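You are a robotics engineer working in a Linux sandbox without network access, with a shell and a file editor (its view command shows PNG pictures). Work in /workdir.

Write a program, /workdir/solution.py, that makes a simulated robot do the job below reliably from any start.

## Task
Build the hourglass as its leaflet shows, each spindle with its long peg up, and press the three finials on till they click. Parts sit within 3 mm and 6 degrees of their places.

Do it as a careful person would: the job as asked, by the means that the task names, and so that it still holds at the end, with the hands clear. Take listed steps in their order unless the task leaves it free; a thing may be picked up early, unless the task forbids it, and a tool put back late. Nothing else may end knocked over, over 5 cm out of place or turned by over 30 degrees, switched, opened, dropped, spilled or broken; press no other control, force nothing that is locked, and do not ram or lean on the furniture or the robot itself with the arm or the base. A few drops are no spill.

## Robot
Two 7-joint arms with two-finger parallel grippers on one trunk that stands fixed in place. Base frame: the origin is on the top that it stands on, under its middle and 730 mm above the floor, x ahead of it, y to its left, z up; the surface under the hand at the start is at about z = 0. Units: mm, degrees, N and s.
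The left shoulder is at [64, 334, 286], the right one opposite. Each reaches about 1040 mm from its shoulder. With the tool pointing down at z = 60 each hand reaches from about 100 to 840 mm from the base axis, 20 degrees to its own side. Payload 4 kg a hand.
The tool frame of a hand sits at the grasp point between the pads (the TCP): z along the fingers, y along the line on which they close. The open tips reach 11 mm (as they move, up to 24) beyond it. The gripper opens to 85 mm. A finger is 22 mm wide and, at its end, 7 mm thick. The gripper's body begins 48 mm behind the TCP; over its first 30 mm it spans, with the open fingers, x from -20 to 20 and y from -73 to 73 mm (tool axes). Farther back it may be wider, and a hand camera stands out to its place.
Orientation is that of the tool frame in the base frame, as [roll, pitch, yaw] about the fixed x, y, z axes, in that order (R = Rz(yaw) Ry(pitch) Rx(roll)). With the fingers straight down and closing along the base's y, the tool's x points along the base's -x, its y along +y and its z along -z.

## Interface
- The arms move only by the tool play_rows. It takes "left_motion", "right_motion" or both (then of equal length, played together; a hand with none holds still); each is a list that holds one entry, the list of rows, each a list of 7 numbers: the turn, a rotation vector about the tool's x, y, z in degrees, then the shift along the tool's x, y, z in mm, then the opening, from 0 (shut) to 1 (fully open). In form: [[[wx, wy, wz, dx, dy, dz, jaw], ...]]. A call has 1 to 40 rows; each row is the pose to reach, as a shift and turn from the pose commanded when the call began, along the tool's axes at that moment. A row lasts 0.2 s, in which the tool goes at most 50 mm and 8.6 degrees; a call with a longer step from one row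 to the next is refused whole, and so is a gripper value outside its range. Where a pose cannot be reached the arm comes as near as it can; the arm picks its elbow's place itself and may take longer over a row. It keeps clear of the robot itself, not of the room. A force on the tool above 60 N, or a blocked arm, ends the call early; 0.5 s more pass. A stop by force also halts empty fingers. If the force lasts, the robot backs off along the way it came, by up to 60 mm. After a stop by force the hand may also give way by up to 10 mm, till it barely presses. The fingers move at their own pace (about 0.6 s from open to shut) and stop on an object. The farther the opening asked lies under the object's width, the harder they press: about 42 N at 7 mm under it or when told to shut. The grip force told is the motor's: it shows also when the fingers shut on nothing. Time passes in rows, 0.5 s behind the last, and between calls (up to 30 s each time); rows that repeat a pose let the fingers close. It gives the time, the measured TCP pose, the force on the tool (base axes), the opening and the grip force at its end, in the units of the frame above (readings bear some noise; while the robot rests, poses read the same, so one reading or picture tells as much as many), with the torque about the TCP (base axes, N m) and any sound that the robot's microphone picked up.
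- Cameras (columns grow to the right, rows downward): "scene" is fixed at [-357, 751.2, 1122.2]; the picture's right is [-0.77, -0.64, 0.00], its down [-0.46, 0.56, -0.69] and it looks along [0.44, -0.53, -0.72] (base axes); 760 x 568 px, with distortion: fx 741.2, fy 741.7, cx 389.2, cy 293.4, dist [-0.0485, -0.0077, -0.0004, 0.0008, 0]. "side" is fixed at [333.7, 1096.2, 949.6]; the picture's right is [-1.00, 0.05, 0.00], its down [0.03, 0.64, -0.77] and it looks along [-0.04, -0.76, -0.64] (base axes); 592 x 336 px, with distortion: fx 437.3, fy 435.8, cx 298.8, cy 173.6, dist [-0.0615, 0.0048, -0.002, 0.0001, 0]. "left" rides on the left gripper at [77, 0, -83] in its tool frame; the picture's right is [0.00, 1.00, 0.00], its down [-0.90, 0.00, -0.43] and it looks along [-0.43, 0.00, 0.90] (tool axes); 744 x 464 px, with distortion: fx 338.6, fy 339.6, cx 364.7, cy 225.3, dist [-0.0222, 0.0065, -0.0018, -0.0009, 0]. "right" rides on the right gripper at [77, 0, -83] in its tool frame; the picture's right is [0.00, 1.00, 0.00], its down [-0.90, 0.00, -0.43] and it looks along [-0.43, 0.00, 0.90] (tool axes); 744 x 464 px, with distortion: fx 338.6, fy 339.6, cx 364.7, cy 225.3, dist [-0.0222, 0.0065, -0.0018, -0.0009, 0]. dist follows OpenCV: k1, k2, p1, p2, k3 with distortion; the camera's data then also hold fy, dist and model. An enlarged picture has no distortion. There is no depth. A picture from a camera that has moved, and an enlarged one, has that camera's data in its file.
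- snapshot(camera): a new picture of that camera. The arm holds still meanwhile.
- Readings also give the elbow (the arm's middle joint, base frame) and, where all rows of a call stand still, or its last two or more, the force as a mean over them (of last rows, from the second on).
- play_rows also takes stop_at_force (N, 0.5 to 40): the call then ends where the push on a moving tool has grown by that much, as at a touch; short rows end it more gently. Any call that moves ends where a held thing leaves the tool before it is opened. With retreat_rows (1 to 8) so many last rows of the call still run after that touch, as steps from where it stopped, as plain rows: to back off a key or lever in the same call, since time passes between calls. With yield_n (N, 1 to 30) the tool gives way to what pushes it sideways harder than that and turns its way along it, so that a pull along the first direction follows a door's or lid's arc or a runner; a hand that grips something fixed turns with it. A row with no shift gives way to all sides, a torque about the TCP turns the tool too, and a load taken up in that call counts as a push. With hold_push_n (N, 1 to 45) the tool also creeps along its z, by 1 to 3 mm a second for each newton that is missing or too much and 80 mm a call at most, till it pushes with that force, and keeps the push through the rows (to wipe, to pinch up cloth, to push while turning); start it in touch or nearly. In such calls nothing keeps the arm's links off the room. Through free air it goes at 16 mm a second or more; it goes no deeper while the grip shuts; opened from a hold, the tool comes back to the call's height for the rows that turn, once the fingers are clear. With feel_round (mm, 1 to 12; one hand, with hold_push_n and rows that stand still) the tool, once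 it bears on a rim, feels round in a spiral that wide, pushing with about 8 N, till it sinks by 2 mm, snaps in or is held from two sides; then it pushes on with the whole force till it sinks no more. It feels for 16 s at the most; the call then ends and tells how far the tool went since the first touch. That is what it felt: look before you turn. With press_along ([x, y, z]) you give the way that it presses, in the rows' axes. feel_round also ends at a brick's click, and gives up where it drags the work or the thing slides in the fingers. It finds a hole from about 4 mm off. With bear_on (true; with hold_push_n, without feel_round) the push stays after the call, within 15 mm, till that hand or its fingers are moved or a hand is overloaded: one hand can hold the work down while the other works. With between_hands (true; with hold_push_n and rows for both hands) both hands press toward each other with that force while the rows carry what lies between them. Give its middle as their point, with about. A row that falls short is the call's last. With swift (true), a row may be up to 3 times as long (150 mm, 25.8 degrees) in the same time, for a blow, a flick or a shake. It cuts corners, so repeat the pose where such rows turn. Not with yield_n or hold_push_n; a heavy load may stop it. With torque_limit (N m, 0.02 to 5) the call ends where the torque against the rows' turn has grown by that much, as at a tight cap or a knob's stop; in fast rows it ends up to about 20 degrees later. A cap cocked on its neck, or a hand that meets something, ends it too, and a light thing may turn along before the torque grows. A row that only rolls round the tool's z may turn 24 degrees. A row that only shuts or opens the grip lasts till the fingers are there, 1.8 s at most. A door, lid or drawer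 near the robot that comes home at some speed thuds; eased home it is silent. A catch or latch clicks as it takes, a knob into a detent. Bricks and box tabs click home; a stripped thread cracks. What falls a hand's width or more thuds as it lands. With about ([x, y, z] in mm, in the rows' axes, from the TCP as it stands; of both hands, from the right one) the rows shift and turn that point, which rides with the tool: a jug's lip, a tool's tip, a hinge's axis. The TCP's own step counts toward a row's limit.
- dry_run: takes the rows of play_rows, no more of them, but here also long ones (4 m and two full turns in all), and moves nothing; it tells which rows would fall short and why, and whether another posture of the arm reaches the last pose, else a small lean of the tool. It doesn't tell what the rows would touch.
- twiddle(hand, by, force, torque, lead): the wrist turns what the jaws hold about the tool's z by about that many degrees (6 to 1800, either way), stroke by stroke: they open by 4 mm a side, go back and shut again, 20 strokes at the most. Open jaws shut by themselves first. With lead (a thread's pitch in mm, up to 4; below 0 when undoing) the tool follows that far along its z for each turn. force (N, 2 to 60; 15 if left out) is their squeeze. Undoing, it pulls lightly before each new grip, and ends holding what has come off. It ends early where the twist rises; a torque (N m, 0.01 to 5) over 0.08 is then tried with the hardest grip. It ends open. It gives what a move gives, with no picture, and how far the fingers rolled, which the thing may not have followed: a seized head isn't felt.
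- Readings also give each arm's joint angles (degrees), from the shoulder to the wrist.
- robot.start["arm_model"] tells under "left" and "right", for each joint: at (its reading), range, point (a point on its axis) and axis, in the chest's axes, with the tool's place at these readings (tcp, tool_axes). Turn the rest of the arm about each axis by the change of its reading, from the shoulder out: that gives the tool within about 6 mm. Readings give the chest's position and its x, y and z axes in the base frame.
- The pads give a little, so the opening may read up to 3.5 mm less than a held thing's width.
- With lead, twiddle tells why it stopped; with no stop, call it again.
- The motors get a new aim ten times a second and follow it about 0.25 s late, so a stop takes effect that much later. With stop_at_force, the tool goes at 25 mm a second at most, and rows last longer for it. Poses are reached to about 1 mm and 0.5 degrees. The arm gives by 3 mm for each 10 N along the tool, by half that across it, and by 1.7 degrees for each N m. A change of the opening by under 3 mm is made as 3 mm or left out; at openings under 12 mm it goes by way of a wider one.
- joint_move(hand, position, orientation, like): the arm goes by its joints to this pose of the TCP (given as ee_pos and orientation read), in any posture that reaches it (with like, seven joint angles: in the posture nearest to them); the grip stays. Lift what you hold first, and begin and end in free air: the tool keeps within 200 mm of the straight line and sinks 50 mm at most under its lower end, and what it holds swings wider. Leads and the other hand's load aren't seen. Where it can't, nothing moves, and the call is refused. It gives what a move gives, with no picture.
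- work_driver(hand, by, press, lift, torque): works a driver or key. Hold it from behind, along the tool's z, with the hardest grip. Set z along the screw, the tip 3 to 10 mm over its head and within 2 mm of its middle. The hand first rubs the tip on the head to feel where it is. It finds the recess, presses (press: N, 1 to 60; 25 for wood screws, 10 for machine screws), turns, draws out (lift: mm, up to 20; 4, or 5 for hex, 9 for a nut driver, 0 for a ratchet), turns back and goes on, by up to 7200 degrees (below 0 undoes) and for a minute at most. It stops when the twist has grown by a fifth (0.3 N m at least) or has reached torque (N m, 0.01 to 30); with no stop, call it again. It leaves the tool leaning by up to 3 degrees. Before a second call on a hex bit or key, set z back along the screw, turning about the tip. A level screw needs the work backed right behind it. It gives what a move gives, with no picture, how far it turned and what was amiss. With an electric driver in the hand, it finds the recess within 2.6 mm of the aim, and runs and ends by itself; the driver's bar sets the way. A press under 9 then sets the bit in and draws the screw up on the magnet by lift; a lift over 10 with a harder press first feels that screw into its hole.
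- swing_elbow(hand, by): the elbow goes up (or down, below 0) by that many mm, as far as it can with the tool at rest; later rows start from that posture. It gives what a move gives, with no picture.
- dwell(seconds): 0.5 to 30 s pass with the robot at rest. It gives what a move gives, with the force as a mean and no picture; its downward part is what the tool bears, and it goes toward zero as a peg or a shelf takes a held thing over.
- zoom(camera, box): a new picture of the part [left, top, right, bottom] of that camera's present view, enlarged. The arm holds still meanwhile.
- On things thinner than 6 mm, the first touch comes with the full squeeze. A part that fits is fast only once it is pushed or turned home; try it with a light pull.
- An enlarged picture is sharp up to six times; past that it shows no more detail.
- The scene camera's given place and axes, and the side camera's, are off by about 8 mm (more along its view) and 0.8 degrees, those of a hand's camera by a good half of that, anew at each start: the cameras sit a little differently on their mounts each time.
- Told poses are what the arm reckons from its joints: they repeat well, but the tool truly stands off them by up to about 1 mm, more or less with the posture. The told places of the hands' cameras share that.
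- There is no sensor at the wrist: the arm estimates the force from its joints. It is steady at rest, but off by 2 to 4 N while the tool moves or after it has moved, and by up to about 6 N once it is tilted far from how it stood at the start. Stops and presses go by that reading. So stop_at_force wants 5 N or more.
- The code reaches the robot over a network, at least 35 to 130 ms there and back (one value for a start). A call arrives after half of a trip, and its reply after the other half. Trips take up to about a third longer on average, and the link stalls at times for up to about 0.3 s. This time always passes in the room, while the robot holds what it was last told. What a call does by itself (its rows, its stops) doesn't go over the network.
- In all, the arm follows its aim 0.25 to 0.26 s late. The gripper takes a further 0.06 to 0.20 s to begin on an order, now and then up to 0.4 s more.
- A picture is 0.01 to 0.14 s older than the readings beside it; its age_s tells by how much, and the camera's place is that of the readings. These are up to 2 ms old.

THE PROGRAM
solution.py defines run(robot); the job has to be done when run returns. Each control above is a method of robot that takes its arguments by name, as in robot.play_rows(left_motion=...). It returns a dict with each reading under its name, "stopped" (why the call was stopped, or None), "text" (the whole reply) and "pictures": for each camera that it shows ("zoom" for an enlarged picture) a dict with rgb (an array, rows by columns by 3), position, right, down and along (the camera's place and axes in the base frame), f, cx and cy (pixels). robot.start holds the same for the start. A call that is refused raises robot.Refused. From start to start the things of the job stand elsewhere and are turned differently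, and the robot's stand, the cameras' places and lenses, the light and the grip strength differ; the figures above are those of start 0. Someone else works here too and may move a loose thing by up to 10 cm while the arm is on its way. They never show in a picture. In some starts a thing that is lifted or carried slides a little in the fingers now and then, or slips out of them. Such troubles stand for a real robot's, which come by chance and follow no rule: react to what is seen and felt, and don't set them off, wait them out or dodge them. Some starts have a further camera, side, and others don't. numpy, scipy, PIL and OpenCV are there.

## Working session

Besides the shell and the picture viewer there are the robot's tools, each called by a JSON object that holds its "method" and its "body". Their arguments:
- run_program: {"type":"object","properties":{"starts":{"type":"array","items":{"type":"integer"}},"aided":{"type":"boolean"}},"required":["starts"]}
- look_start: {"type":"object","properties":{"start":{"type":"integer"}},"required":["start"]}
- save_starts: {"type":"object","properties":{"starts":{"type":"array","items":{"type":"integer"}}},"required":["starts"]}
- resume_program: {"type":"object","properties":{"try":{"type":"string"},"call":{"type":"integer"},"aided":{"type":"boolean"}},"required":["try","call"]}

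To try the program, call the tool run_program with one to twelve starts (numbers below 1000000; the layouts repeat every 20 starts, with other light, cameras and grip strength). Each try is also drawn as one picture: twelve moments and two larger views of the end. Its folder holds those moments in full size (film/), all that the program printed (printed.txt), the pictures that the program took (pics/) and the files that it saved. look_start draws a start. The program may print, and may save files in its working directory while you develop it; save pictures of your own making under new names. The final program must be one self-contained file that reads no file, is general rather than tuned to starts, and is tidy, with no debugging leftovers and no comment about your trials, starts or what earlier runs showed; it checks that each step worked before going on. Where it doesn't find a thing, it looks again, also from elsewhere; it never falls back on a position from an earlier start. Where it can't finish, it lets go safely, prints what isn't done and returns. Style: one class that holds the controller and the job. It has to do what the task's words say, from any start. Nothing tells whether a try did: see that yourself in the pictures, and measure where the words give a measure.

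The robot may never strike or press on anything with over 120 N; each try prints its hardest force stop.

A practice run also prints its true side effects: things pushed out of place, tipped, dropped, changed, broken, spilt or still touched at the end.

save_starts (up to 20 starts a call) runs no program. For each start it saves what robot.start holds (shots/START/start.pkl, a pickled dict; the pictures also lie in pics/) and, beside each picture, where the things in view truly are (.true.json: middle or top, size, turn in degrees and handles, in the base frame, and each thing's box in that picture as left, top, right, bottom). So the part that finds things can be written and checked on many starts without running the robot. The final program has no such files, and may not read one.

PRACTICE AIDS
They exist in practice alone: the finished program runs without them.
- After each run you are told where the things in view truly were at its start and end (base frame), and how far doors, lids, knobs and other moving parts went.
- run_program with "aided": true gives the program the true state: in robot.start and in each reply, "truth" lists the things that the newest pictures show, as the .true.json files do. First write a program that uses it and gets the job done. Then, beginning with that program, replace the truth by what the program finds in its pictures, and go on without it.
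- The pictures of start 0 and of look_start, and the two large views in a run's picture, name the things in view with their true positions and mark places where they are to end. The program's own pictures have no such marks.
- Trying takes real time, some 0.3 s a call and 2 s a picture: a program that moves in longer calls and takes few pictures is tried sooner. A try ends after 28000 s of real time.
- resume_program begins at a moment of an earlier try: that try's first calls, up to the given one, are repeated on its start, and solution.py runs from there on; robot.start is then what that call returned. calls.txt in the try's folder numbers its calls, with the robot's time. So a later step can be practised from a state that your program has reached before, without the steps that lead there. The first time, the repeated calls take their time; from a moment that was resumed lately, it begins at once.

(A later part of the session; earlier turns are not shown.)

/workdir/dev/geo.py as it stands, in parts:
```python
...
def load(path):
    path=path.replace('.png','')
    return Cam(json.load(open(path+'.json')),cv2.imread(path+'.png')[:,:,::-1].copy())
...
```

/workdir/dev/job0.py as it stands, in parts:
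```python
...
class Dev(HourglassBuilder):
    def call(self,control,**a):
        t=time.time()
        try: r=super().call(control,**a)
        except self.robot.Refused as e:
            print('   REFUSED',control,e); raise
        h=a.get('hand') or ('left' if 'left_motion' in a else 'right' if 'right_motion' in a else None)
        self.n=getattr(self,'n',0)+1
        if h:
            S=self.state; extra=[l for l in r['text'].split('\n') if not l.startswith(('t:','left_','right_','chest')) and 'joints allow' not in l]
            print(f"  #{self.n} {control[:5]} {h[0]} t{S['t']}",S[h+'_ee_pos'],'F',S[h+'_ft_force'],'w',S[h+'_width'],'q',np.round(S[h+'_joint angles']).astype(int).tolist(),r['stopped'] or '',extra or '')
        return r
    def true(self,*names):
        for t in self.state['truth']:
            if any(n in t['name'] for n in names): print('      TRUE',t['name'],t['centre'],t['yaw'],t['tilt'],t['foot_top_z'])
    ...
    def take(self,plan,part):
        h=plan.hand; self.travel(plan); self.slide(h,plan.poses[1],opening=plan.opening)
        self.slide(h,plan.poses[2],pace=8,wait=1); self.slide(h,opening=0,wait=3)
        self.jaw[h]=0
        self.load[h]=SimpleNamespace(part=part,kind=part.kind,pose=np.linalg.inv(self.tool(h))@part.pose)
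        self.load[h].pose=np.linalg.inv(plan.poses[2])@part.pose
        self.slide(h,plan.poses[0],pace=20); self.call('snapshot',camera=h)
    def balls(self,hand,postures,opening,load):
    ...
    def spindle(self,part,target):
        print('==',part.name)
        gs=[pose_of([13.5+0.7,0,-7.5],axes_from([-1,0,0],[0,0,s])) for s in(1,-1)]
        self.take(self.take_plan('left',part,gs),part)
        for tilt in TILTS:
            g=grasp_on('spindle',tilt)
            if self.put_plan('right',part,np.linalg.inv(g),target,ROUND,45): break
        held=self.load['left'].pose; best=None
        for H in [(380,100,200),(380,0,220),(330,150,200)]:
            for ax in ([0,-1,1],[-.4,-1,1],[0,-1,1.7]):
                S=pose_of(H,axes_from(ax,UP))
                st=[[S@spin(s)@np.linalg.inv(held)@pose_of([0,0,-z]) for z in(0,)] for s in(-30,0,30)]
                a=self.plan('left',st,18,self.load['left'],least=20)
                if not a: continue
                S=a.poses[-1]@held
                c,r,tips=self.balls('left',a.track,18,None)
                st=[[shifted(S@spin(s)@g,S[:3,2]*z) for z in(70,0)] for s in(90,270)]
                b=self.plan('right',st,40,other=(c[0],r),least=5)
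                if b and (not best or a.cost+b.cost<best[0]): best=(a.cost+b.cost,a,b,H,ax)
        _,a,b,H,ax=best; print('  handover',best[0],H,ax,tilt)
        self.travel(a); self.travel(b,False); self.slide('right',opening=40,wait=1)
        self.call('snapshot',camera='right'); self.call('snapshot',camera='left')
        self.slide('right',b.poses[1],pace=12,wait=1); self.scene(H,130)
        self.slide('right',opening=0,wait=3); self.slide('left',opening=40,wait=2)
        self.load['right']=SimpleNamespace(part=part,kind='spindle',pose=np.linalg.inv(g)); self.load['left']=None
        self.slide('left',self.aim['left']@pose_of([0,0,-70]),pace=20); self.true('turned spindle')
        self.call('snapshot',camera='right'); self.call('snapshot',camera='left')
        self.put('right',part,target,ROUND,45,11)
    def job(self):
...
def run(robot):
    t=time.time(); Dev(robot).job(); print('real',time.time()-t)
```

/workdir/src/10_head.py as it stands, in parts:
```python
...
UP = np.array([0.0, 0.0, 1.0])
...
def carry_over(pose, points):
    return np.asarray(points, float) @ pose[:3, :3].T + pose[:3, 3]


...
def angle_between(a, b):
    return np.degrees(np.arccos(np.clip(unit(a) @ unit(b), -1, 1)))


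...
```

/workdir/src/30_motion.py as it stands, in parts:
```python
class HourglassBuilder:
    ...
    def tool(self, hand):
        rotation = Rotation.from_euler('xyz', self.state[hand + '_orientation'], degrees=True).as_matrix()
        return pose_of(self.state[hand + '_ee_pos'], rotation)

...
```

View /workdir/runs/007_start13/film.png

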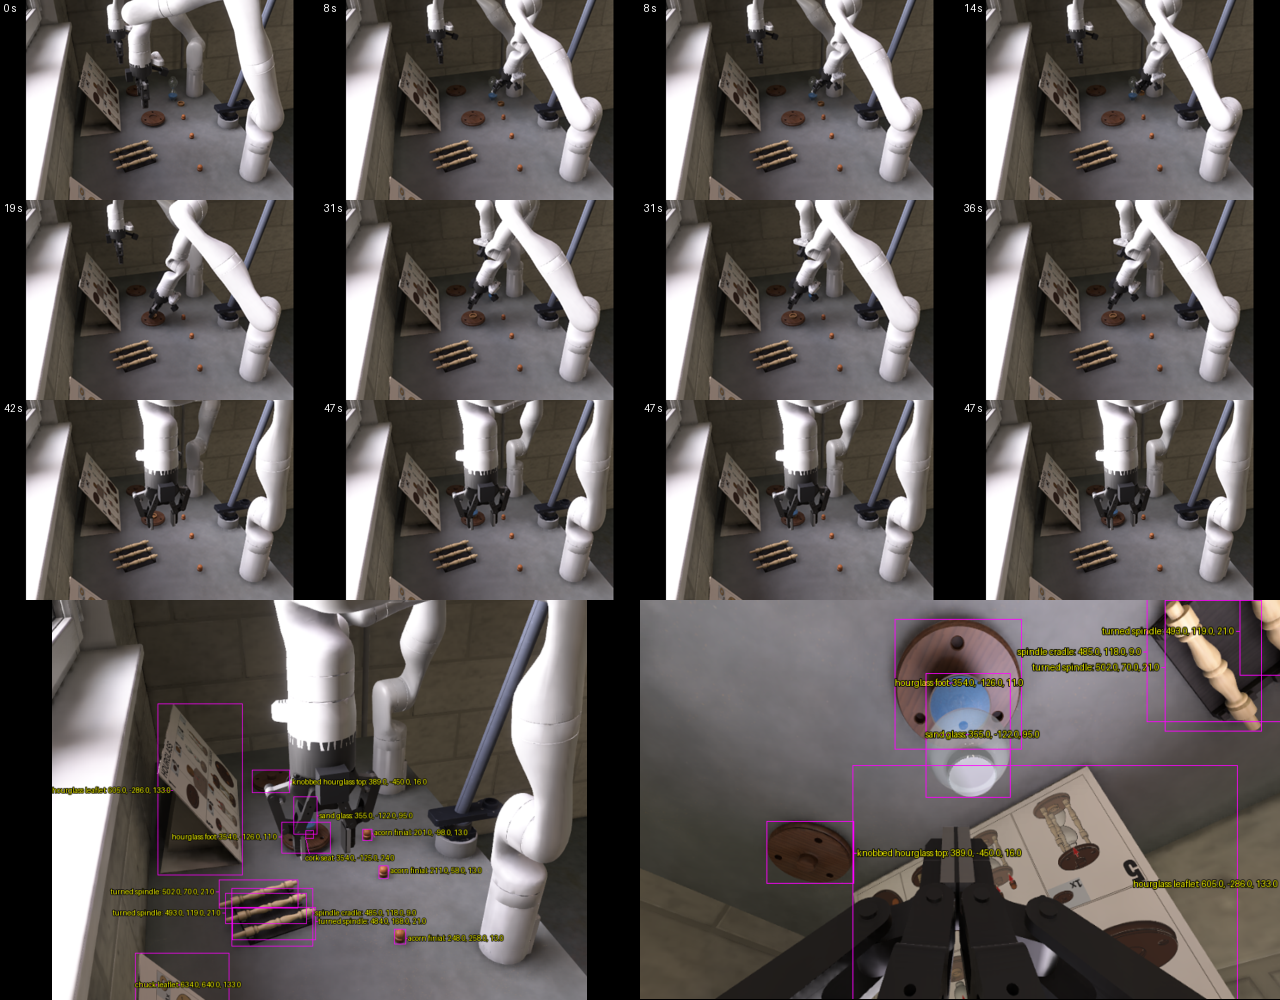

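```bash
cd /workdir; python3 - <<'E'
s=open('dev/job0.py').read()
s=s.replace('''r['stopped'] or '',extra or '')''','''extra or '',self.inhand(h))''')
s=s.replace('''    def true(self''','''    def inhand(self,h):
        L=self.load[h]
        if not L: return ''
        n={'seat':'cork','glass':'sand','top':'knobbed','spindle':'turned spindle'}.get(L.kind,L.kind)
        c={'seat':7,'glass':72,'top':16,'spindle':6.5,'finial':12.5}[L.kind]
        T=self.tool(h); e=carry_over(T@L.pose,[0,0,c])
        ts=[t for t in self.state['truth'] if n in t['name']]
        if not ts: return 'unseen'
        t=min(ts,key=lambda t:np.linalg.norm(t['centre']-e))
        return f"HELD {np.round(T[:3,:3].T@(t['centre']-e),1)} tilt {t['tilt']} vs {angle_between((T@L.pose)[:3,2],UP):.0f} grip {self.state[h+'_grip_force']}"
    def true(self''')
s=s.replace("self.call('snapshot',camera=h)","pass").replace("self.call('snapshot',camera='right'); self.call('snapshot',camera='left')","pass")
s=s.replace('''    t=time.time(); Dev(robot).job(); print('real',time.time()-t)''','''    import sys,traceback
    t=time.time(); out=sys.stdout; sys.stdout=open('log.txt','w')
    try: Dev(robot).job(); m='ok'
    except Exception as e: traceback.print_exc(file=sys.stdout); m=repr(e)
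    sys.stdout.close(); sys.stdout=out; print(m,'real',time.time()-t)''')
s=s.replace("ROUND=","GRIP['glass']=(53.,92.)\nROUND=",1)
open('dev/job0.py','w').write(s)
E
cat src/10_head.py src/30_motion.py dev/job0.py > solution.py
```

```text
(no output)
```

{"method": "run_program", "body": {"starts": [13,17,18], "aided": true}}

```text
start 13: the program ran to its end; ended at 77 s after 31 calls; force stops 0; side effects: none; picture: runs/008_start13/film.png
truly, at the start (base frame, mm): hourglass foot middle [354.0, -126.0, 11.0], turned -70.0 degrees; cork seat middle [172.0, -230.0, 7.0], turned -96.0 degrees; sand glass middle [200.0, -296.0, 72.0], turned -100.0 degrees; knobbed hourglass top middle [389.0, -450.0, 16.0], turned 15.0 degrees; turned spindle middle [484.0, 168.0, 21.0], turned -79.0 degrees; turned spindle middle [493.0, 119.0, 21.0], turned -79.0 degrees; turned spindle middle [502.0, 70.0, 21.0], turned -79.0 degrees; acorn finial middle [201.0, -98.0, 13.0], turned -30.0 degrees; acorn finial middle [248.0, 258.0, 13.0], turned 129.0 degrees; acorn finial middle [211.0, 58.0, 13.0], turned -35.0 degrees; hourglass leaflet middle [605.0, -286.0, 133.0], turned -94.0 degrees; spindle cradle middle [485.0, 118.0, 9.0], turned -79.0 degrees
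truly, at the end (base frame, mm): hourglass foot middle [353.0, -126.0, 11.0], turned -70.0 degrees; cork seat middle [353.0, -126.0, 24.0], turned -70.0 degrees; sand glass middle [354.0, -126.0, 94.0], turned -85.0 degrees; knobbed hourglass top middle [389.0, -450.0, 16.0], turned 15.0 degrees; turned spindle middle [287.0, 172.0, 9.0], turned 11.0 degrees; turned spindle middle [493.0, 119.0, 21.0], turned -79.0 degrees; turned spindle middle [502.0, 70.0, 21.0], turned -79.0 degrees; acorn finial middle [201.0, -98.0, 13.0], turned -30.0 degrees; acorn finial middle [248.0, 258.0, 13.0], turned 129.0 degrees; acorn finial middle [211.0, 58.0, 13.0], turned -35.0 degrees; spindle cradle middle [485.0, 118.0, 9.0], turned -79.0 degrees; hourglass leaflet middle [605.0, -286.0, 133.0], turned -94.0 degrees; turned bowl middle [435.0, 570.0, 28.0], turned -90.0 degrees; centring plug middle [280.0, 575.0, 13.0], turned -90.0 degrees
Setback('the left arm was stopped: stopped (left hand): the held thing left the tool; the commanded pose is now the measured one') real 72.34556174278259

start 17: the program ran to its end; ended at 293 s after 141 calls; force stops 0; side effects: none; picture: runs/008_start17/film.png
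truly, at the start (base frame, mm): hourglass foot middle [263.0, -122.0, 11.0], turned 23.0 degrees; cork seat middle [239.0, -317.0, 7.0], turned 103.0 degrees; sand glass middle [401.0, -112.0, 72.0], turned 53.0 degrees; knobbed hourglass top middle [379.0, -338.0, 16.0], turned -120.0 degrees; turned spindle middle [485.0, 305.0, 21.0], turned -79.0 degrees; turned spindle middle [494.0, 256.0, 21.0], turned -79.0 degrees; turned spindle middle [504.0, 207.0, 21.0], turned -79.0 degrees; acorn finial middle [300.0, 152.0, 13.0], turned -136.0 degrees; acorn finial middle [274.0, 32.0, 13.0], turned -98.0 degrees; acorn finial middle [391.0, -26.0, 13.0], turned 23.0 degrees; spindle cradle middle [487.0, 254.0, 9.0], turned -79.0 degrees; hourglass leaflet middle [584.0, -260.0, 133.0], turned -90.0 degrees
truly, at the end (base frame, mm): hourglass foot middle [263.0, -122.0, 11.0], turned 23.0 degrees; cork seat middle [267.0, -238.0, 7.0], turned 95.0 degrees; sand glass middle [264.0, -123.0, 89.0], turned 37.0 degrees; knobbed hourglass top middle [263.0, -122.0, 178.0], turned -97.0 degrees; turned spindle middle [245.0, -81.0, 100.0], turned -66.0 degrees; turned spindle middle [236.0, -158.0, 100.0], turned -127.0 degrees; turned spindle middle [308.0, -127.0, 100.0], turned 173.0 degrees; acorn finial middle [245.0, -81.0, 191.0], turned 159.0 degrees; acorn finial middle [236.0, -158.0, 191.0], turned -22.0 degrees; acorn finial middle [308.0, -127.0, 192.0], turned -7.0 degrees; hourglass leaflet middle [584.0, -260.0, 133.0], turned -90.0 degrees; spindle cradle middle [487.0, 254.0, 9.0], turned -79.0 degrees; turned bowl middle [385.0, 670.0, 28.0], turned -90.0 degrees
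ok real 303.4484689235687

start 18: the program ran to its end; ended at 275 s after 118 calls; force stops 0; side effects: none; picture: runs/008_start18/film.png
truly, at the start (base frame, mm): hourglass foot middle [424.0, -44.0, 11.0], turned -80.0 degrees; cork seat middle [276.0, 70.0, 7.0], turned 162.0 degrees; sand glass middle [160.0, -313.0, 72.0], turned -79.0 degrees; knobbed hourglass top middle [291.0, -269.0, 16.0], turned -65.0 degrees; turned spindle middle [474.0, 177.0, 21.0], turned -80.0 degrees; turned spindle middle [483.0, 128.0, 21.0], turned -80.0 degrees; turned spindle middle [492.0, 79.0, 21.0], turned -80.0 degrees; acorn finial middle [341.0, 168.0, 13.0], turned 175.0 degrees; acorn finial middle [416.0, 279.0, 13.0], turned -174.0 degrees; acorn finial middle [208.0, 66.0, 13.0], turned 116.0 degrees; hourglass leaflet middle [626.0, -268.0, 133.0], turned -88.0 degrees; spindle cradle middle [475.0, 127.0, 9.0], turned -80.0 degrees
truly, at the end (base frame, mm): hourglass foot middle [424.0, -44.0, 11.0], turned -80.0 degrees; cork seat middle [424.0, -44.0, 24.0], turned 129.0 degrees; sand glass middle [157.0, -313.0, 72.0], turned -84.0 degrees; knobbed hourglass top middle [424.0, -44.0, 178.0], turned -80.0 degrees; turned spindle middle [468.0, -36.0, 100.0], turned -170.0 degrees; turned spindle middle [395.0, -9.0, 100.0], turned 131.0 degrees; turned spindle middle [409.0, -86.0, 100.0], turned -110.0 degrees; acorn finial middle [468.0, -35.0, 192.0], turned 146.0 degrees; acorn finial middle [438.0, 119.0, 17.0], turned 128.0 degrees; acorn finial middle [208.0, 66.0, 13.0], turned 116.0 degrees; spindle cradle middle [475.0, 127.0, 9.0], turned -80.0 degrees; hourglass leaflet middle [626.0, -268.0, 133.0], turned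 -88.0 degrees
Setback('the left arm was stopped: stopped (left hand): the held thing left the tool; the commanded pose is now the measured one') real 295.6220672130585
```

```bash
cd /workdir; f(){ sed "s/ q \[[^]]*\]//; s/the commanded pose is now the measured one//" $1 | cut -c1-200; }; f runs/008_start13/log.txt | sed -n 19,46p | grep -v "^ *File\|^ *[~^]"; echo; f runs/008_start17/log.txt | sed -n 1,22p;
```

```text
  plan 125.60667174769034 left -12
  #12 joint l t37.9 [236.6, -268.7, 352.5] F [-1.1, -0.2, 1.4] w 49.6  
  #13 joint l t40.9 [200.4, -295.2, 184.4] F [-0.2, 0.4, -0.8] w 49.6  
  #14 play_ l t41.8 [200.1, -295.3, 139.1] F [0.8, 1.2, -0.2] w 73.6  
  #15 play_ l t43.4 [201.1, -295.1, 114.5] F [0.0, 0.4, -1.0] w 73.6  
  #16 play_ l t45.1 [201.0, -295.2, 115.0] F [0.9, 0.2, -0.7] w 53.6  
  #17 play_ l t46.5 [200.3, -294.7, 184.8] F [0.5, -0.2, -2.0] w 53.6  HELD [-0.5 -0.2  0.3] tilt 0 vs 0 grip 41.5
  #18 joint l t48.7 [354.3, -123.7, 185.5] F [-0.6, 0.5, -1.7] w 53.6  HELD [-0.   0.2 -0.1] tilt 0 vs 0 grip 41.5
  #19 play_ l t50.1 [354.2, -124.8, 149.2] F [-0.7, 0.6, -1.9] w 53.6  HELD [-0.4 -0.7 -0.3] tilt 0 vs 0 grip 41.9
  #20 play_ l t52.4 [354.7, -125.2, 136.3] F [-0.6, 1.3, 6.3] w 53.6  HELD [-0.7  0.1 -0.2] tilt 0 vs 0 grip 42.0
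   left to go [ 0.12 -0.45  0.71]
  #21 play_ l t54.4 [354.6, -125.1, 136.4] F [0.0, 0.0, 1.2] w 64.8  HELD [ 0.1 -0.2 -0.2] tilt 0 vs 0 grip 0.1
  #22 play_ l t55.8 [355.1, -124.2, 192.7] F [0.1, -0.5, 0.0] w 64.8  
      TRUE hourglass foot [353.0, -126.0, 11.0] -70.0 0 [0.0, 22.0]
      TRUE sand glass [354.0, -126.0, 94.0] -85.0 0 [22.0, 166.0]
== spindle4
  #23 joint l t59.2 [421.3, 44.3, 184.3] F [1.6, 0.8, -0.4] w 64.8  
  #24 joint l t62.3 [470.5, 165.5, 105.3] F [-0.2, 1.0, 0.2] w 64.8  
  #25 play_ l t63.2 [469.7, 165.3, 60.1] F [-1.6, 0.9, -0.5] w 38.1  
  #26 play_ l t64.8 [470.4, 165.3, 35.4] F [-0.3, 0.9, 0.7] w 38.1  
  #27 play_ l t66.5 [470.3, 165.4, 35.3] F [-0.3, 0.8, 0.8] w 16.3  
  #28 play_ l t67.9 [470.5, 165.2, 105.5] F [-0.5, 0.1, -2.5] w 16.3  HELD [-0.2 -0.1  0.3] tilt 90 vs 90 grip 42.0
  handover 31.231302291596222 (330, 150, 200) [0, -1, 1.7] 0
   REFUSED joint_move it found no way there; nothing moved
  #29 joint l t73.9 [358.8, 194.3, 111.8] F [-0.5, 0.8, -1.2] w 16.3  HELD [ 0.2 -0.4  0. ] tilt 96 vs 96 grip 41.9
  #30 joint l t77.0 [335.0, 180.8, 142.9] F [0.0, -0.2, -0.3] w 0.0 ['stopped (left hand): the held thing left the tool; '] HELD [-73.6 -21.  113.5] tilt 90 vs 67 grip 32.7
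Traceback (most recent call last):

walls 680.0 -470.0
== seat1
  plan 77.41227351286719 left 0
  #1 joint r t5.4 [440.2, -280.2, 399.9] F [2.6, -0.6, -2.7] w 85.3  
  #2 joint l t9.5 [284.0, -128.3, 340.6] F [1.7, -0.4, 0.1] w 85.3  
  #3 joint l t12.5 [238.2, -317.2, 99.2] F [1.8, 0.3, 0.4] w 85.3  
  #4 play_ l t13.5 [239.7, -316.7, 54.4] F [1.2, -0.6, 1.1] w 57.2  
  #5 play_ l t15.1 [238.9, -316.9, 29.3] F [0.8, 0.7, -0.5] w 57.2  
  #6 play_ l t17.2 [238.9, -317.0, 29.6] F [0.8, 0.7, -0.4] w 0.0  
  #7 play_ l t18.6 [239.1, -316.6, 99.6] F [0.4, 0.1, -0.9] w 0.0  HELD [38.5 74.  70.1] tilt 0 vs 0 grip 26.8
  #8 joint l t21.8 [263.4, -121.9, 106.9] F [1.3, -0.1, 0.1] w 0.0  HELD [-72.4 -90.3  77.9] tilt 0 vs 0 grip 27.4
  #9 play_ l t23.4 [263.2, -121.5, 55.5] F [0.2, -0.8, 0.8] w 0.0  HELD [-73.2 -90.6  26.1] tilt 0 vs 0 grip 27.5
  #10 play_ l t25.3 [262.9, -121.8, 43.9] F [0.2, -0.3, 1.0] w 0.0  HELD [-73.3 -90.2  14.5] tilt 0 vs 0 grip 27.6
   left to go [-0.1   0.2  -2.63]
  #11 play_ l t26.5 [262.8, -121.7, 43.7] F [0.2, -0.2, 0.9] w 49.0  HELD [-73.4 -90.2  14.3] tilt 0 vs 0 grip 0.0
  #12 play_ l t28.1 [263.6, -121.9, 107.0] F [1.3, 0.1, -1.3] w 49.0  
      TRUE hourglass foot [263.0, -122.0, 11.0] 23.0 0 [0.0, 22.0]
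      TRUE cork seat [267.0, -238.0, 7.0] 95.0 0 [0.0, 14.0]
== glass2
  plan 76.81587767982542 left 0
  #13 joint r t37.1 [319.7, -280.5, 399.9] F [2.8, -1.3, 0.3] w 85.3  
  #14 joint l t39.0 [308.4, -122.6, 152.5] F [0.1, -0.2, -1.1] w 49.0  
```

```bash
cd /workdir; f(){ sed "s/ q \[[^]]*\]//; s/the commanded pose is now the measured one//" $1 | cut -c1-170; }; f runs/008_start17/log.txt | awk '/== spindle4/,/== spindle5/' | grep -v "TRUE turned spindle \[[45]"; f runs/008_start17/log.txt | awk '/== top/,/== finial8/';  f runs/008_start17/log.txt | grep -E "left to go|sound|click" | tail -8; echo; f runs/008_start18/log.txt | awk '/== glass/,/== spindle/' | head -8; f runs/008_start18/log.txt | awk '/== finial8/,/Traceback/'
```

```text
== spindle4
  #27 joint l t61.1 [342.9, -101.0, 324.1] F [0.9, 0.3, -0.1] w 64.8  
  #28 joint l t64.2 [470.7, 302.6, 105.5] F [0.9, -0.6, -0.3] w 65.2  
  #29 play_ l t65.2 [471.5, 302.1, 60.1] F [0.9, -0.3, 0.3] w 38.2  
  #30 play_ l t66.8 [471.2, 302.2, 35.2] F [0.5, -0.8, 0.5] w 38.2  
  #31 play_ l t68.6 [471.2, 302.2, 35.3] F [0.5, -0.9, 0.5] w 16.6  
  #32 play_ l t70.1 [471.3, 302.1, 105.7] F [0.4, 0.1, 0.3] w 16.6  HELD [ 0.2 -0.7  0.5] tilt 90 vs 90 grip 34.0
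  handover 23.05631898511721 (380, 0, 220) [0, -1, 1.7] 0
  #33 joint l t73.1 [520.4, 168.2, 115.6] F [2.0, 0.9, 0.2] w 16.6  HELD [ 0.6 -0.2  0.1] tilt 66 vs 66 grip 33.2
   REFUSED joint_move it found no way there; nothing moved
  #34 joint l t75.6 [516.3, 77.0, 169.5] F [3.2, -0.9, 0.1] w 16.6  HELD [-0.2  1.  -0.4] tilt 44 vs 44 grip 34.0
  #35 joint l t77.8 [380.2, 16.7, 220.4] F [3.0, 0.1, -0.4] w 16.6  HELD [0.1 0.8 0.5] tilt 30 vs 30 grip 34.1
  #36 joint r t80.2 [379.5, -73.3, 345.2] F [2.3, -1.8, 0.5] w 85.3  
  #37 play_ r t81.9 [379.7, -73.6, 345.0] F [2.6, -1.0, 1.5] w 40.7  
  #38 play_ r t83.9 [379.7, -38.1, 284.6] F [1.7, -1.0, 1.4] w 40.7  
  #40 play_ r t85.9 [379.7, -38.2, 284.9] F [0.7, 0.0, 2.2] w 17.6  
  #41 play_ l t87.3 [380.4, 16.2, 220.6] F [2.6, -0.1, 0.3] w 40.3  HELD [0.5 0.6 0.1] tilt 31 vs 30 grip 0.0
  #42 play_ l t88.7 [379.1, 77.3, 255.7] F [1.5, -0.5, 0.3] w 40.3  
      TRUE turned spindle [381.0, -3.0, 225.0] -179.0 31 [144.0, 305.0]
  #43 joint r t93.0 [245.3, -81.1, 212.8] F [2.2, 1.1, -1.0] w 17.6  HELD [ 1.5 -0.5  0.1] tilt 1 vs 0 grip 34.2
  #44 play_ r t94.2 [245.4, -80.5, 182.7] F [1.8, 0.4, 0.0] w 17.6  HELD [ 1.  -0.9  1. ] tilt 1 vs 0 grip 34.0
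  #45 play_ r t96.6 [245.8, -80.0, 168.7] F [0.8, -2.3, 7.7] w 17.6  HELD [ 0.4 -0.5  0. ] tilt 1 vs 0 grip 33.7
   left to go [0.38 0.58 0.54]
  #46 play_ r t98.5 [245.7, -80.2, 168.7] F [1.3, -1.3, 0.1] w 30.2  HELD [-0.5 -0.8  0. ] tilt 0 vs 0 grip 0.0
  #47 play_ r t99.9 [245.2, -81.4, 224.8] F [1.4, -0.6, 0.4] w 30.2  
      TRUE hourglass foot [263.0, -122.0, 11.0] 23.0 0 [0.0, 22.0]
      TRUE turned spindle [245.0, -81.0, 100.0] -66.0 0 [11.0, 188.0]
== spindle5
== top3
  plan 57.09897100617513 right 0
  #92 joint r t195.3 [337.9, -138.4, 247.8] F [1.4, -1.4, -0.3] w 30.2  
  #93 joint r t197.9 [378.5, -338.0, 109.7] F [1.0, 0.0, 1.3] w 30.2  
  #94 play_ r t199.0 [379.4, -338.4, 65.2] F [2.5, 0.4, 0.5] w 47.5  
  #95 play_ r t200.6 [378.9, -337.5, 40.2] F [2.2, 0.7, -0.1] w 47.5  
  #96 play_ r t202.4 [378.8, -337.7, 40.1] F [1.9, 0.5, -0.5] w 27.4  
  #97 play_ r t203.8 [378.5, -338.2, 110.7] F [0.9, -1.8, -3.3] w 27.4  HELD [ 0.3 -0.3 -0.6] tilt 0 vs 0 grip 34.1
  #98 joint r t206.4 [430.0, -177.8, 287.2] F [3.4, -2.2, -2.2] w 27.4  HELD [ 0.7  0.7 -0. ] tilt 24 vs 24 grip 33.7
  #99 joint r t209.0 [262.7, -122.4, 274.4] F [3.3, 0.1, -2.5] w 27.4  HELD [ 0.2 -0.3  0.1] tilt 0 vs 0 grip 33.9
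  #100 play_ r t210.4 [263.2, -122.1, 232.2] F [1.8, -1.5, -0.5] w 27.4  HELD [ 0.8 -0.2 -0.1] tilt 0 vs 0 grip 34.2
  #101 play_ r t214.2 [262.9, -121.7, 202.0] F [1.8, 0.1, 1.5] w 27.4  HELD [ 0.1  0.4 -0.3] tilt 0 vs 0 grip 33.8
   left to go [-0.1  0.3 -2.3]
  #102 play_ r t215.4 [262.9, -121.7, 202.0] F [0.9, 0.9, 0.8] w 39.6  HELD [ 0.1  0.4 -0.3] tilt 0 vs 0 grip 0.0
  #103 play_ r t217.1 [262.5, -121.6, 264.6] F [1.8, -1.3, -0.2] w 39.6  
      TRUE hourglass foot [263.0, -122.0, 11.0] 23.0 0 [0.0, 22.0]
      TRUE knobbed hourglass top [263.0, -122.0, 178.0] -97.0 0 [162.0, 194.0]
== finial7
  plan 77.19126586301599 right 0
  #105 joint l t224.5 [440.2, 430.4, 400.8] F [-0.1, -1.0, 0.2] w 40.3  
  #106 joint r t227.4 [299.5, 151.5, 95.6] F [0.4, -1.1, 1.3] w 39.6  
  #107 play_ r t228.4 [300.3, 151.8, 50.4] F [0.0, 0.7, -1.0] w 39.6  
  #108 play_ r t230.0 [300.0, 151.7, 26.1] F [1.0, 0.1, 1.9] w 39.6  
  #109 play_ r t231.9 [300.0, 151.7, 26.3] F [0.9, 0.0, 2.2] w 21.2  
  #110 play_ r t233.3 [300.2, 152.3, 96.8] F [1.9, 0.2, -1.8] w 21.2  HELD [-0.3  0.2  0.2] tilt 0 vs 0 grip 33.8
  #111 joint r t237.2 [245.5, -80.5, 263.9] F [2.1, 1.1, 1.8] w 21.2  HELD [ 0.7 -0.1  0.3] tilt 0 vs 0 grip 34.0
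  #112 play_ r t238.6 [245.1, -80.7, 219.1] F [1.1, -0.7, 0.8] w 21.2  HELD [ 0.1  0.3 -0.5] tilt 0 vs 0 grip 33.8
  #113 play_ r t241.0 [245.9, -79.9, 204.5] F [1.5, -2.5, 8.6] w 21.2 ['heard: snap'] HELD [ 0.1  0.  -0.1] tilt 0 vs 0 grip 33.5
   left to go [0.48 0.68 0.41]
  #114 play_ r t242.9 [245.4, -80.0, 204.5] F [1.6, -1.4, -0.2] w 33.5  HELD [ 0.5  0.9 -0.1] tilt 0 vs 0 grip 0.0
  #115 play_ r t244.3 [245.0, -81.1, 260.7] F [-0.3, -1.1, -0.3] w 33.5  
      TRUE hourglass foot [263.0, -122.0, 11.0] 23.0 0 [0.0, 22.0]
      TRUE acorn finial [245.0, -81.0, 191.0] 159.0 0 [178.0, 203.0]
      TRUE acorn finial [274.0, 32.0, 13.0] -98.0 0 [0.0, 25.0]
      TRUE acorn finial [391.0, -26.0, 13.0] 23.0 0 [0.0, 25.0]
== finial8
   left to go [ 0.3  -0.2  -3.36]
   left to go [0.38 0.58 0.54]
   left to go [-0.02  0.54 -0.36]
   left to go [ 0.44  0.08 -0.16]
   left to go [-0.1  0.3 -2.3]
   left to go [0.48 0.68 0.41]
   left to go [0.28 0.64 0.11]
   left to go [0.64 0.78 1.01]

== glass2
  plan 153.68938870504894 right -36
  #11 joint r t26.3 [398.4, -111.5, 159.3] F [-0.1, -0.9, 0.2] w 48.6  
  #12 joint r t30.1 [167.1, -309.4, 184.9] F [-1.6, -0.4, 0.3] w 48.6  
  #13 play_ r t31.1 [166.9, -309.4, 140.0] F [-0.9, 0.0, 0.8] w 73.5  
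  #14 play_ r t32.6 [167.0, -309.2, 115.4] F [-0.3, -1.4, 0.8] w 73.5  
  #15 play_ r t34.3 [167.0, -309.2, 115.6] F [-0.1, -1.3, 0.8] w 53.5  
  #16 play_ r t35.9 [167.3, -309.1, 185.4] F [0.1, -1.1, 0.8] w 6.3 ['stopped in row 4 (right hand): the held thing left the tool; '] HELD [39.2 -0.4 58.2] tilt 1 vs 0 gr
== finial8
  plan 84.39108070443129 left 0
  #112 joint l t264.0 [416.3, 278.9, 95.8] F [0.0, 0.1, 1.3] w 40.2  
  #113 play_ l t264.9 [416.1, 279.2, 51.3] F [-0.5, -0.3, 4.4] w 40.2  
  #114 play_ l t266.5 [416.3, 279.0, 25.9] F [1.0, -1.1, 3.3] w 40.2  
  #115 play_ l t268.2 [416.3, 279.0, 26.0] F [0.5, -1.3, 3.3] w 21.3  
  #116 play_ l t269.6 [416.1, 278.9, 96.6] F [-0.9, -0.5, 0.7] w 21.3  HELD [ 0.1 -0.1  0. ] tilt 0 vs 0 grip 35.6
  #117 joint r t272.2 [439.4, -280.0, 399.8] F [-0.9, 0.3, -2.2] w 32.9  
  #118 joint l t274.8 [437.9, 115.9, 202.3] F [-3.1, 2.7, 1.1] w 0.0 ['heard: thud', 'stopped (left hand): the held thing left the tool; '] HELD [  8.1 153.8  -6.6] tilt 
Traceback (most recent call last):
```

```bash
cd /workdir; ls; ls src dev runs | head -80; cat src/10_head.py
```

```text
dev
pics
runs
shots
solution.py
src
start0
v
dev:
base0.py
geo.py
job0.py
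kin.py
m1.py
m2.py
m3.py
mont.py
summ.py
t_kin.py

runs:
002_start9
003_start0
004_start13
005_start13
006_start13
007_start13
008_start13
008_start17
008_start18

src:
10_head.py
30_motion.py
"""Builds the hourglass: cork seat, sand glass, three spindles, top and three finials on the foot.

Lengths are in mm and angles in degrees. A pose is a 4 x 4 matrix in the base frame. Every part is
a solid of revolution; its own z runs along its axis and points up in the finished hourglass.
"""
import itertools
from types import SimpleNamespace

import cv2
import numpy as np
from scipy.optimize import least_squares
from scipy.spatial.transform import Rotation

HANDS = ('left', 'right')
OTHER = {'left': 'right', 'right': 'left'}
UP = np.array([0.0, 0.0, 1.0])

# The parts. Each has its origin in the middle of its underside; a spindle has it in its middle bead.
HOLE_CIRCLE = 45.0
FOOT_FACE, RECESS_FLOOR, SEAT_FLOOR, TOP_FACE = 22.0, 17.0, 4.0, 14.0
SHOULDER, SHORT_TIP, LONG_TIP, CRADLE_HEIGHT = 71.0, -82.0, 95.0, 21.0
BULK = {  # cylinders that enclose a part: radius, from, to
    'foot': [(61, 0, 22)],
    'seat': [(18.5, 0, 14)],
    'glass': [(26.5, 10, 130), (14, 0, 144)],
    'spindle': [(9, -71, 71), (5, -82, 95)],
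    'top': [(61, 0, 14), (14, 14, 32)],
    'finial': [(10.5, 0, 25)],
}
GRIP = {  # width between the pads, height of the finger tips on the part
    'seat': (37.0, 6.5), 'glass': (28.0, 135.0), 'spindle': (18.0, 51.0), 'top': (27.5, 16.5), 'finial': (21.0, 2.0),
}

# The hand in its tool frame, without the fingers, as balls: x, y, z, radius.
HAND_BALLS = [(0, 0, -275, 50), (0, 0, -235, 44), (0, 0, -195, 42), (0, 0, -160, 42), (0, 0, -125, 43),
              (0, 18, -76, 29), (0, -18, -76, 29), (58, 30, -155, 28), (58, 0, -155, 28), (58, -30, -155, 28),
              (80, 0, -99, 24), (-44, 0, -101, 26)]
JAW_SPAN = 85.0


class Setback(Exception):
    """A step did not work out."""


# ---------------------------------------------------------------------------------------- geometry

def turn(vector):
    """Rotation matrix, or matrices, of rotation vectors in degrees."""
    return Rotation.from_rotvec(vector, degrees=True).as_matrix()


def pose_of(place=(0, 0, 0), rotation=np.eye(3)):
    pose = np.eye(4)
    pose[:3, :3], pose[:3, 3] = rotation, place
    return pose


def spin(angle):
    """A turn about z, as a pose."""
    return pose_of(rotation=turn([0, 0, angle]))


def shifted(pose, by):
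    return pose_of(pose[:3, 3] + by, pose[:3, :3])


def carry_over(pose, points):
    return np.asarray(points, float) @ pose[:3, :3].T + pose[:3, 3]


def unit(vector):
    return vector / np.linalg.norm(vector, axis=-1, keepdims=True)


def axes_from(z, x):
    """The rotation with this z and with its x as near as may be to the given one."""
    z = unit(np.asarray(z, float))
    y = unit(np.cross(z, x))
    return np.c_[np.cross(y, z), y, z]


def angle_between(a, b):
    return np.degrees(np.arccos(np.clip(unit(a) @ unit(b), -1, 1)))


def gap_between(a, b):
    """Shift and turn from one pose to another, in the axes of the first."""
    step = np.linalg.inv(a) @ b
    return step[:3, 3], Rotation.from_matrix(step[:3, :3]).as_rotvec(degrees=True)


def yaw_of(pose):
    return np.degrees(np.arctan2(pose[1, 0], pose[0, 0]))


def cylinder(name, pose, radius, low, high):
    return name, pose @ pose_of([0, 0, (low + high) / 2]), (0, 0, (high - low) / 2, radius)


def block(name, low, high, pose=np.eye(4)):
    low, high = np.array(low, float), np.array(high, float)
    return name, pose @ pose_of((low + high) / 2), (*(high - low) / 2, 0)


def distance_to_solid(points, solid):
    """Signed distance of points from an upright cylinder or a block."""
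    _, pose, size = solid
    over = np.abs((points - pose[:3, 3]) @ pose[:3, :3]) - size[:3]
    x, y, z = over[..., 0], over[..., 1], over[..., 2]
    flat = np.hypot(np.maximum(x, 0), np.maximum(y, 0)) + np.minimum(np.maximum(x, y), 0) - size[3]
    return np.hypot(np.maximum(flat, 0), np.maximum(z, 0)) + np.minimum(np.maximum(flat, z), 0)


# -------------------------------------------------------------------------------------- kinematics

def arm_from_model(model, chest):
    """The arm stretched out: the steps from joint to joint, and which way each joint turns."""
    rotation, shift, points, axes = np.eye(3), np.zeros(3), [], []
    for point, axis, reading in zip(np.array(model['point']), unit(np.array(model['axis'])), model['at']):
        points.append(rotation @ point + shift)
        axes.append(rotation @ axis)
        back = turn(-reading * axis)
        shift, rotation = rotation @ (point - back @ point) + shift, rotation @ back
    points = np.array(points + [rotation @ model['tcp'] + shift]) + chest
    return SimpleNamespace(
        steps=np.diff(points, axis=0, prepend=0), signs=np.round(np.sum(axes, axis=1)), limits=np.array(model['range']),
        tool=np.round(rotation @ np.array(model['tool_axes']).T), shoulder=np.r_[points[0, :2], points[1, 2]],
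        lengths=np.diff(points[1::2, 2]))


def joint_turns(joint, angles):
    """The joints turn about z and y by turns."""
    i, k = ((0, 1), (2, 0))[joint % 2]
    rotations = np.tile(np.eye(3), (len(angles), 1, 1))
    rotations[:, i, i] = rotations[:, k, k] = np.cos(angles)
    rotations[:, k, i], rotations[:, i, k] = np.sin(angles), -np.sin(angles)
    return rotations


def forward(arm, postures):
    """Tool poses, joint places and joint axes of a stack of postures."""
    angles = np.radians(np.atleast_2d(postures)) * arm.signs
    rotation, place, places, axes = np.tile(np.eye(3), (len(angles), 1, 1)), 0, [], []
    for joint in range(7):
        place = place + rotation @ arm.steps[joint]
        places.append(place)
        axes.append(rotation[:, :, 2 - joint % 2] * arm.signs[joint])
        rotation = rotation @ joint_turns(joint, angles[:, joint])
    tools = np.tile(np.eye(4), (len(angles), 1, 1))
    tools[:, :3, :3], tools[:, :3, 3] = rotation @ arm.tool, place + rotation @ arm.steps[7]
    return tools, np.stack(places, 1), np.stack(axes, 1)


def follow(arm, postures, goals, rounds=5):
    """The nearest postures that put the tool at the goals, and whether they get there."""
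    for _ in range(rounds):
        tools, places, axes = forward(arm, postures)
        twist = Rotation.from_matrix(goals[:, :3, :3] @ tools[:, :3, :3].transpose(0, 2, 1)).as_rotvec()
        miss = np.c_[goals[:, :3, 3] - tools[:, :3, 3], 300 * twist]
        effect = np.concatenate([np.cross(axes, tools[:, None, :3, 3] - places), 300 * axes], 2)
        pull = np.linalg.solve(effect.transpose(0, 2, 1) @ effect + 25 * np.eye(6), miss[..., None])
        postures = postures + np.clip(np.degrees(effect @ pull)[..., 0], -20, 20)
    return postures, np.linalg.norm(miss, axis=1) < 1


def rough_postures(arm, goals, swings=np.arange(-80, 81, 20)):
    """Postures for each goal with the elbow swung round, and the index of the goal of each."""
    upper, fore, hand = arm.lengths
    reach = goals[:, :3, 3] - hand * goals[:, :3, 2] - arm.shoulder
    span = np.linalg.norm(reach, axis=1)
    within = np.flatnonzero((span > upper - fore + 1) & (span < upper + fore - 1))
    grid = np.meshgrid(within, np.radians(swings), [1, -1], [1, -1], indexing='ij')
    index, swing, lean, cock = (values.ravel() for values in grid)
    along, span = unit(reach[index]), span[index, None]
    side = unit(np.cross(UP, along) + 1e-9)
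    out = np.cross(along, side) * np.cos(swing)[:, None] + side * np.sin(swing)[:, None]
    ahead = (upper ** 2 - fore ** 2 + span ** 2) / (2 * span)
    elbow = along * ahead + out * np.sqrt(upper ** 2 - ahead ** 2)
    rotation, angles = np.tile(np.eye(3), (len(index), 1, 1)), []
    for link, sign in ((elbow, lean), (along * span - elbow, 1), (goals[index, :3, 2], cock)):
        x, y, z = np.einsum('nji,nj->in', rotation, unit(link))
        angles += [np.arctan2(sign * y, sign * x), sign * np.arccos(np.clip(z, -1, 1))]
        rotation = rotation @ joint_turns(0, angles[-2]) @ joint_turns(1, angles[-1])
    rest = rotation.transpose(0, 2, 1) @ goals[index, :3, :3] @ arm.tool.T
    angles.append(np.arctan2(rest[:, 1, 0], rest[:, 0, 0]))
    return np.degrees(np.stack(angles, 1)) * arm.signs, index


def joint_room(arm, postures):
    """How far each joint is from its nearer end."""
    return np.minimum(postures - arm.limits[:, 0], arm.limits[:, 1] - postures)


def awkwardness(arm, postures):
    """The cost of being near a joint's end, or near a stretched elbow or wrist."""
    ends = np.maximum([25, 15, 25, 12, 25, 15, 25] - joint_room(arm, postures), 0).sum(1)
    return 2 * ends + np.maximum(25 - np.abs(postures[:, 5]), 0) + 2 * np.maximum(25 - postures[:, 3], 0)


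def tip_reach(opening):
    """How far the finger tips stand beyond the TCP: they swing on 57 mm links."""
    return np.sqrt(57 ** 2 - (opening / 2 - 7) ** 2) - 32.8


def hand_balls(opening, load=None):
    """The hand as balls in the tool frame, and which of them are finger tips or the held part."""
    half, tip = opening / 2, tip_reach(opening)
    links = [(0, side * y, z, radius) for side in (1, -1) for y, z, radius in
             ((51 + half / 6, -75, 21), (half + 26, tip - 52, 19), (half + 9, tip - 44, 17))]
    tips = [(x, side * (half + 6.5), tip - back, 8) for side in (1, -1) for x in (5, -5) for back in (7, 18, 29)]
    if load is not None:
        tips += [(*carry_over(load.pose, ball[:3]), ball[3]) for ball in part_balls(load.kind)]
    balls = np.array(HAND_BALLS + links + tips, float)
    return balls, np.arange(len(balls)) >= len(balls) - len(tips)


def part_balls(kind):
    radius, low, high = BULK[kind][0]
    if kind == 'top':
        return [(*turn([0, 0, angle]) @ [47, 0, 7], 16) for angle in range(0, 360, 30)]
    low, high = (SHORT_TIP, LONG_TIP) if kind == 'spindle' else (low, high)
    count = int(np.ceil((high - low) / radius / 1.5))
    return [(0, 0, z, radius + 1) for z in np.linspace(low, high, 2 * count + 1)[1::2]]


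def grasp_on(kind, tilt):
    """The tool's pose on a part that it takes from its upper end, tilted about the closing line."""
    width, height = GRIP[kind]
    rotation = np.diag([1.0, -1, -1]) @ turn([0, tilt, 0])
    aside = -np.clip(tilt / 4, -5, 5)
    height += (11 - abs(aside)) * abs(np.sin(np.radians(tilt)))
    return pose_of([0, 0, height] - rotation @ [aside, 0, tip_reach(width)], rotation)


def gaps_to_balls(centres, radii, others, other_radii):
    """The least gap between each set of balls and some further balls."""
    squares = (centres ** 2).sum(2)[..., None] + (others ** 2).sum(1) - 2 * centres @ others.T
    return (np.sqrt(np.maximum(squares, 0)) - radii[:, None] - other_radii).min((1, 2))
```

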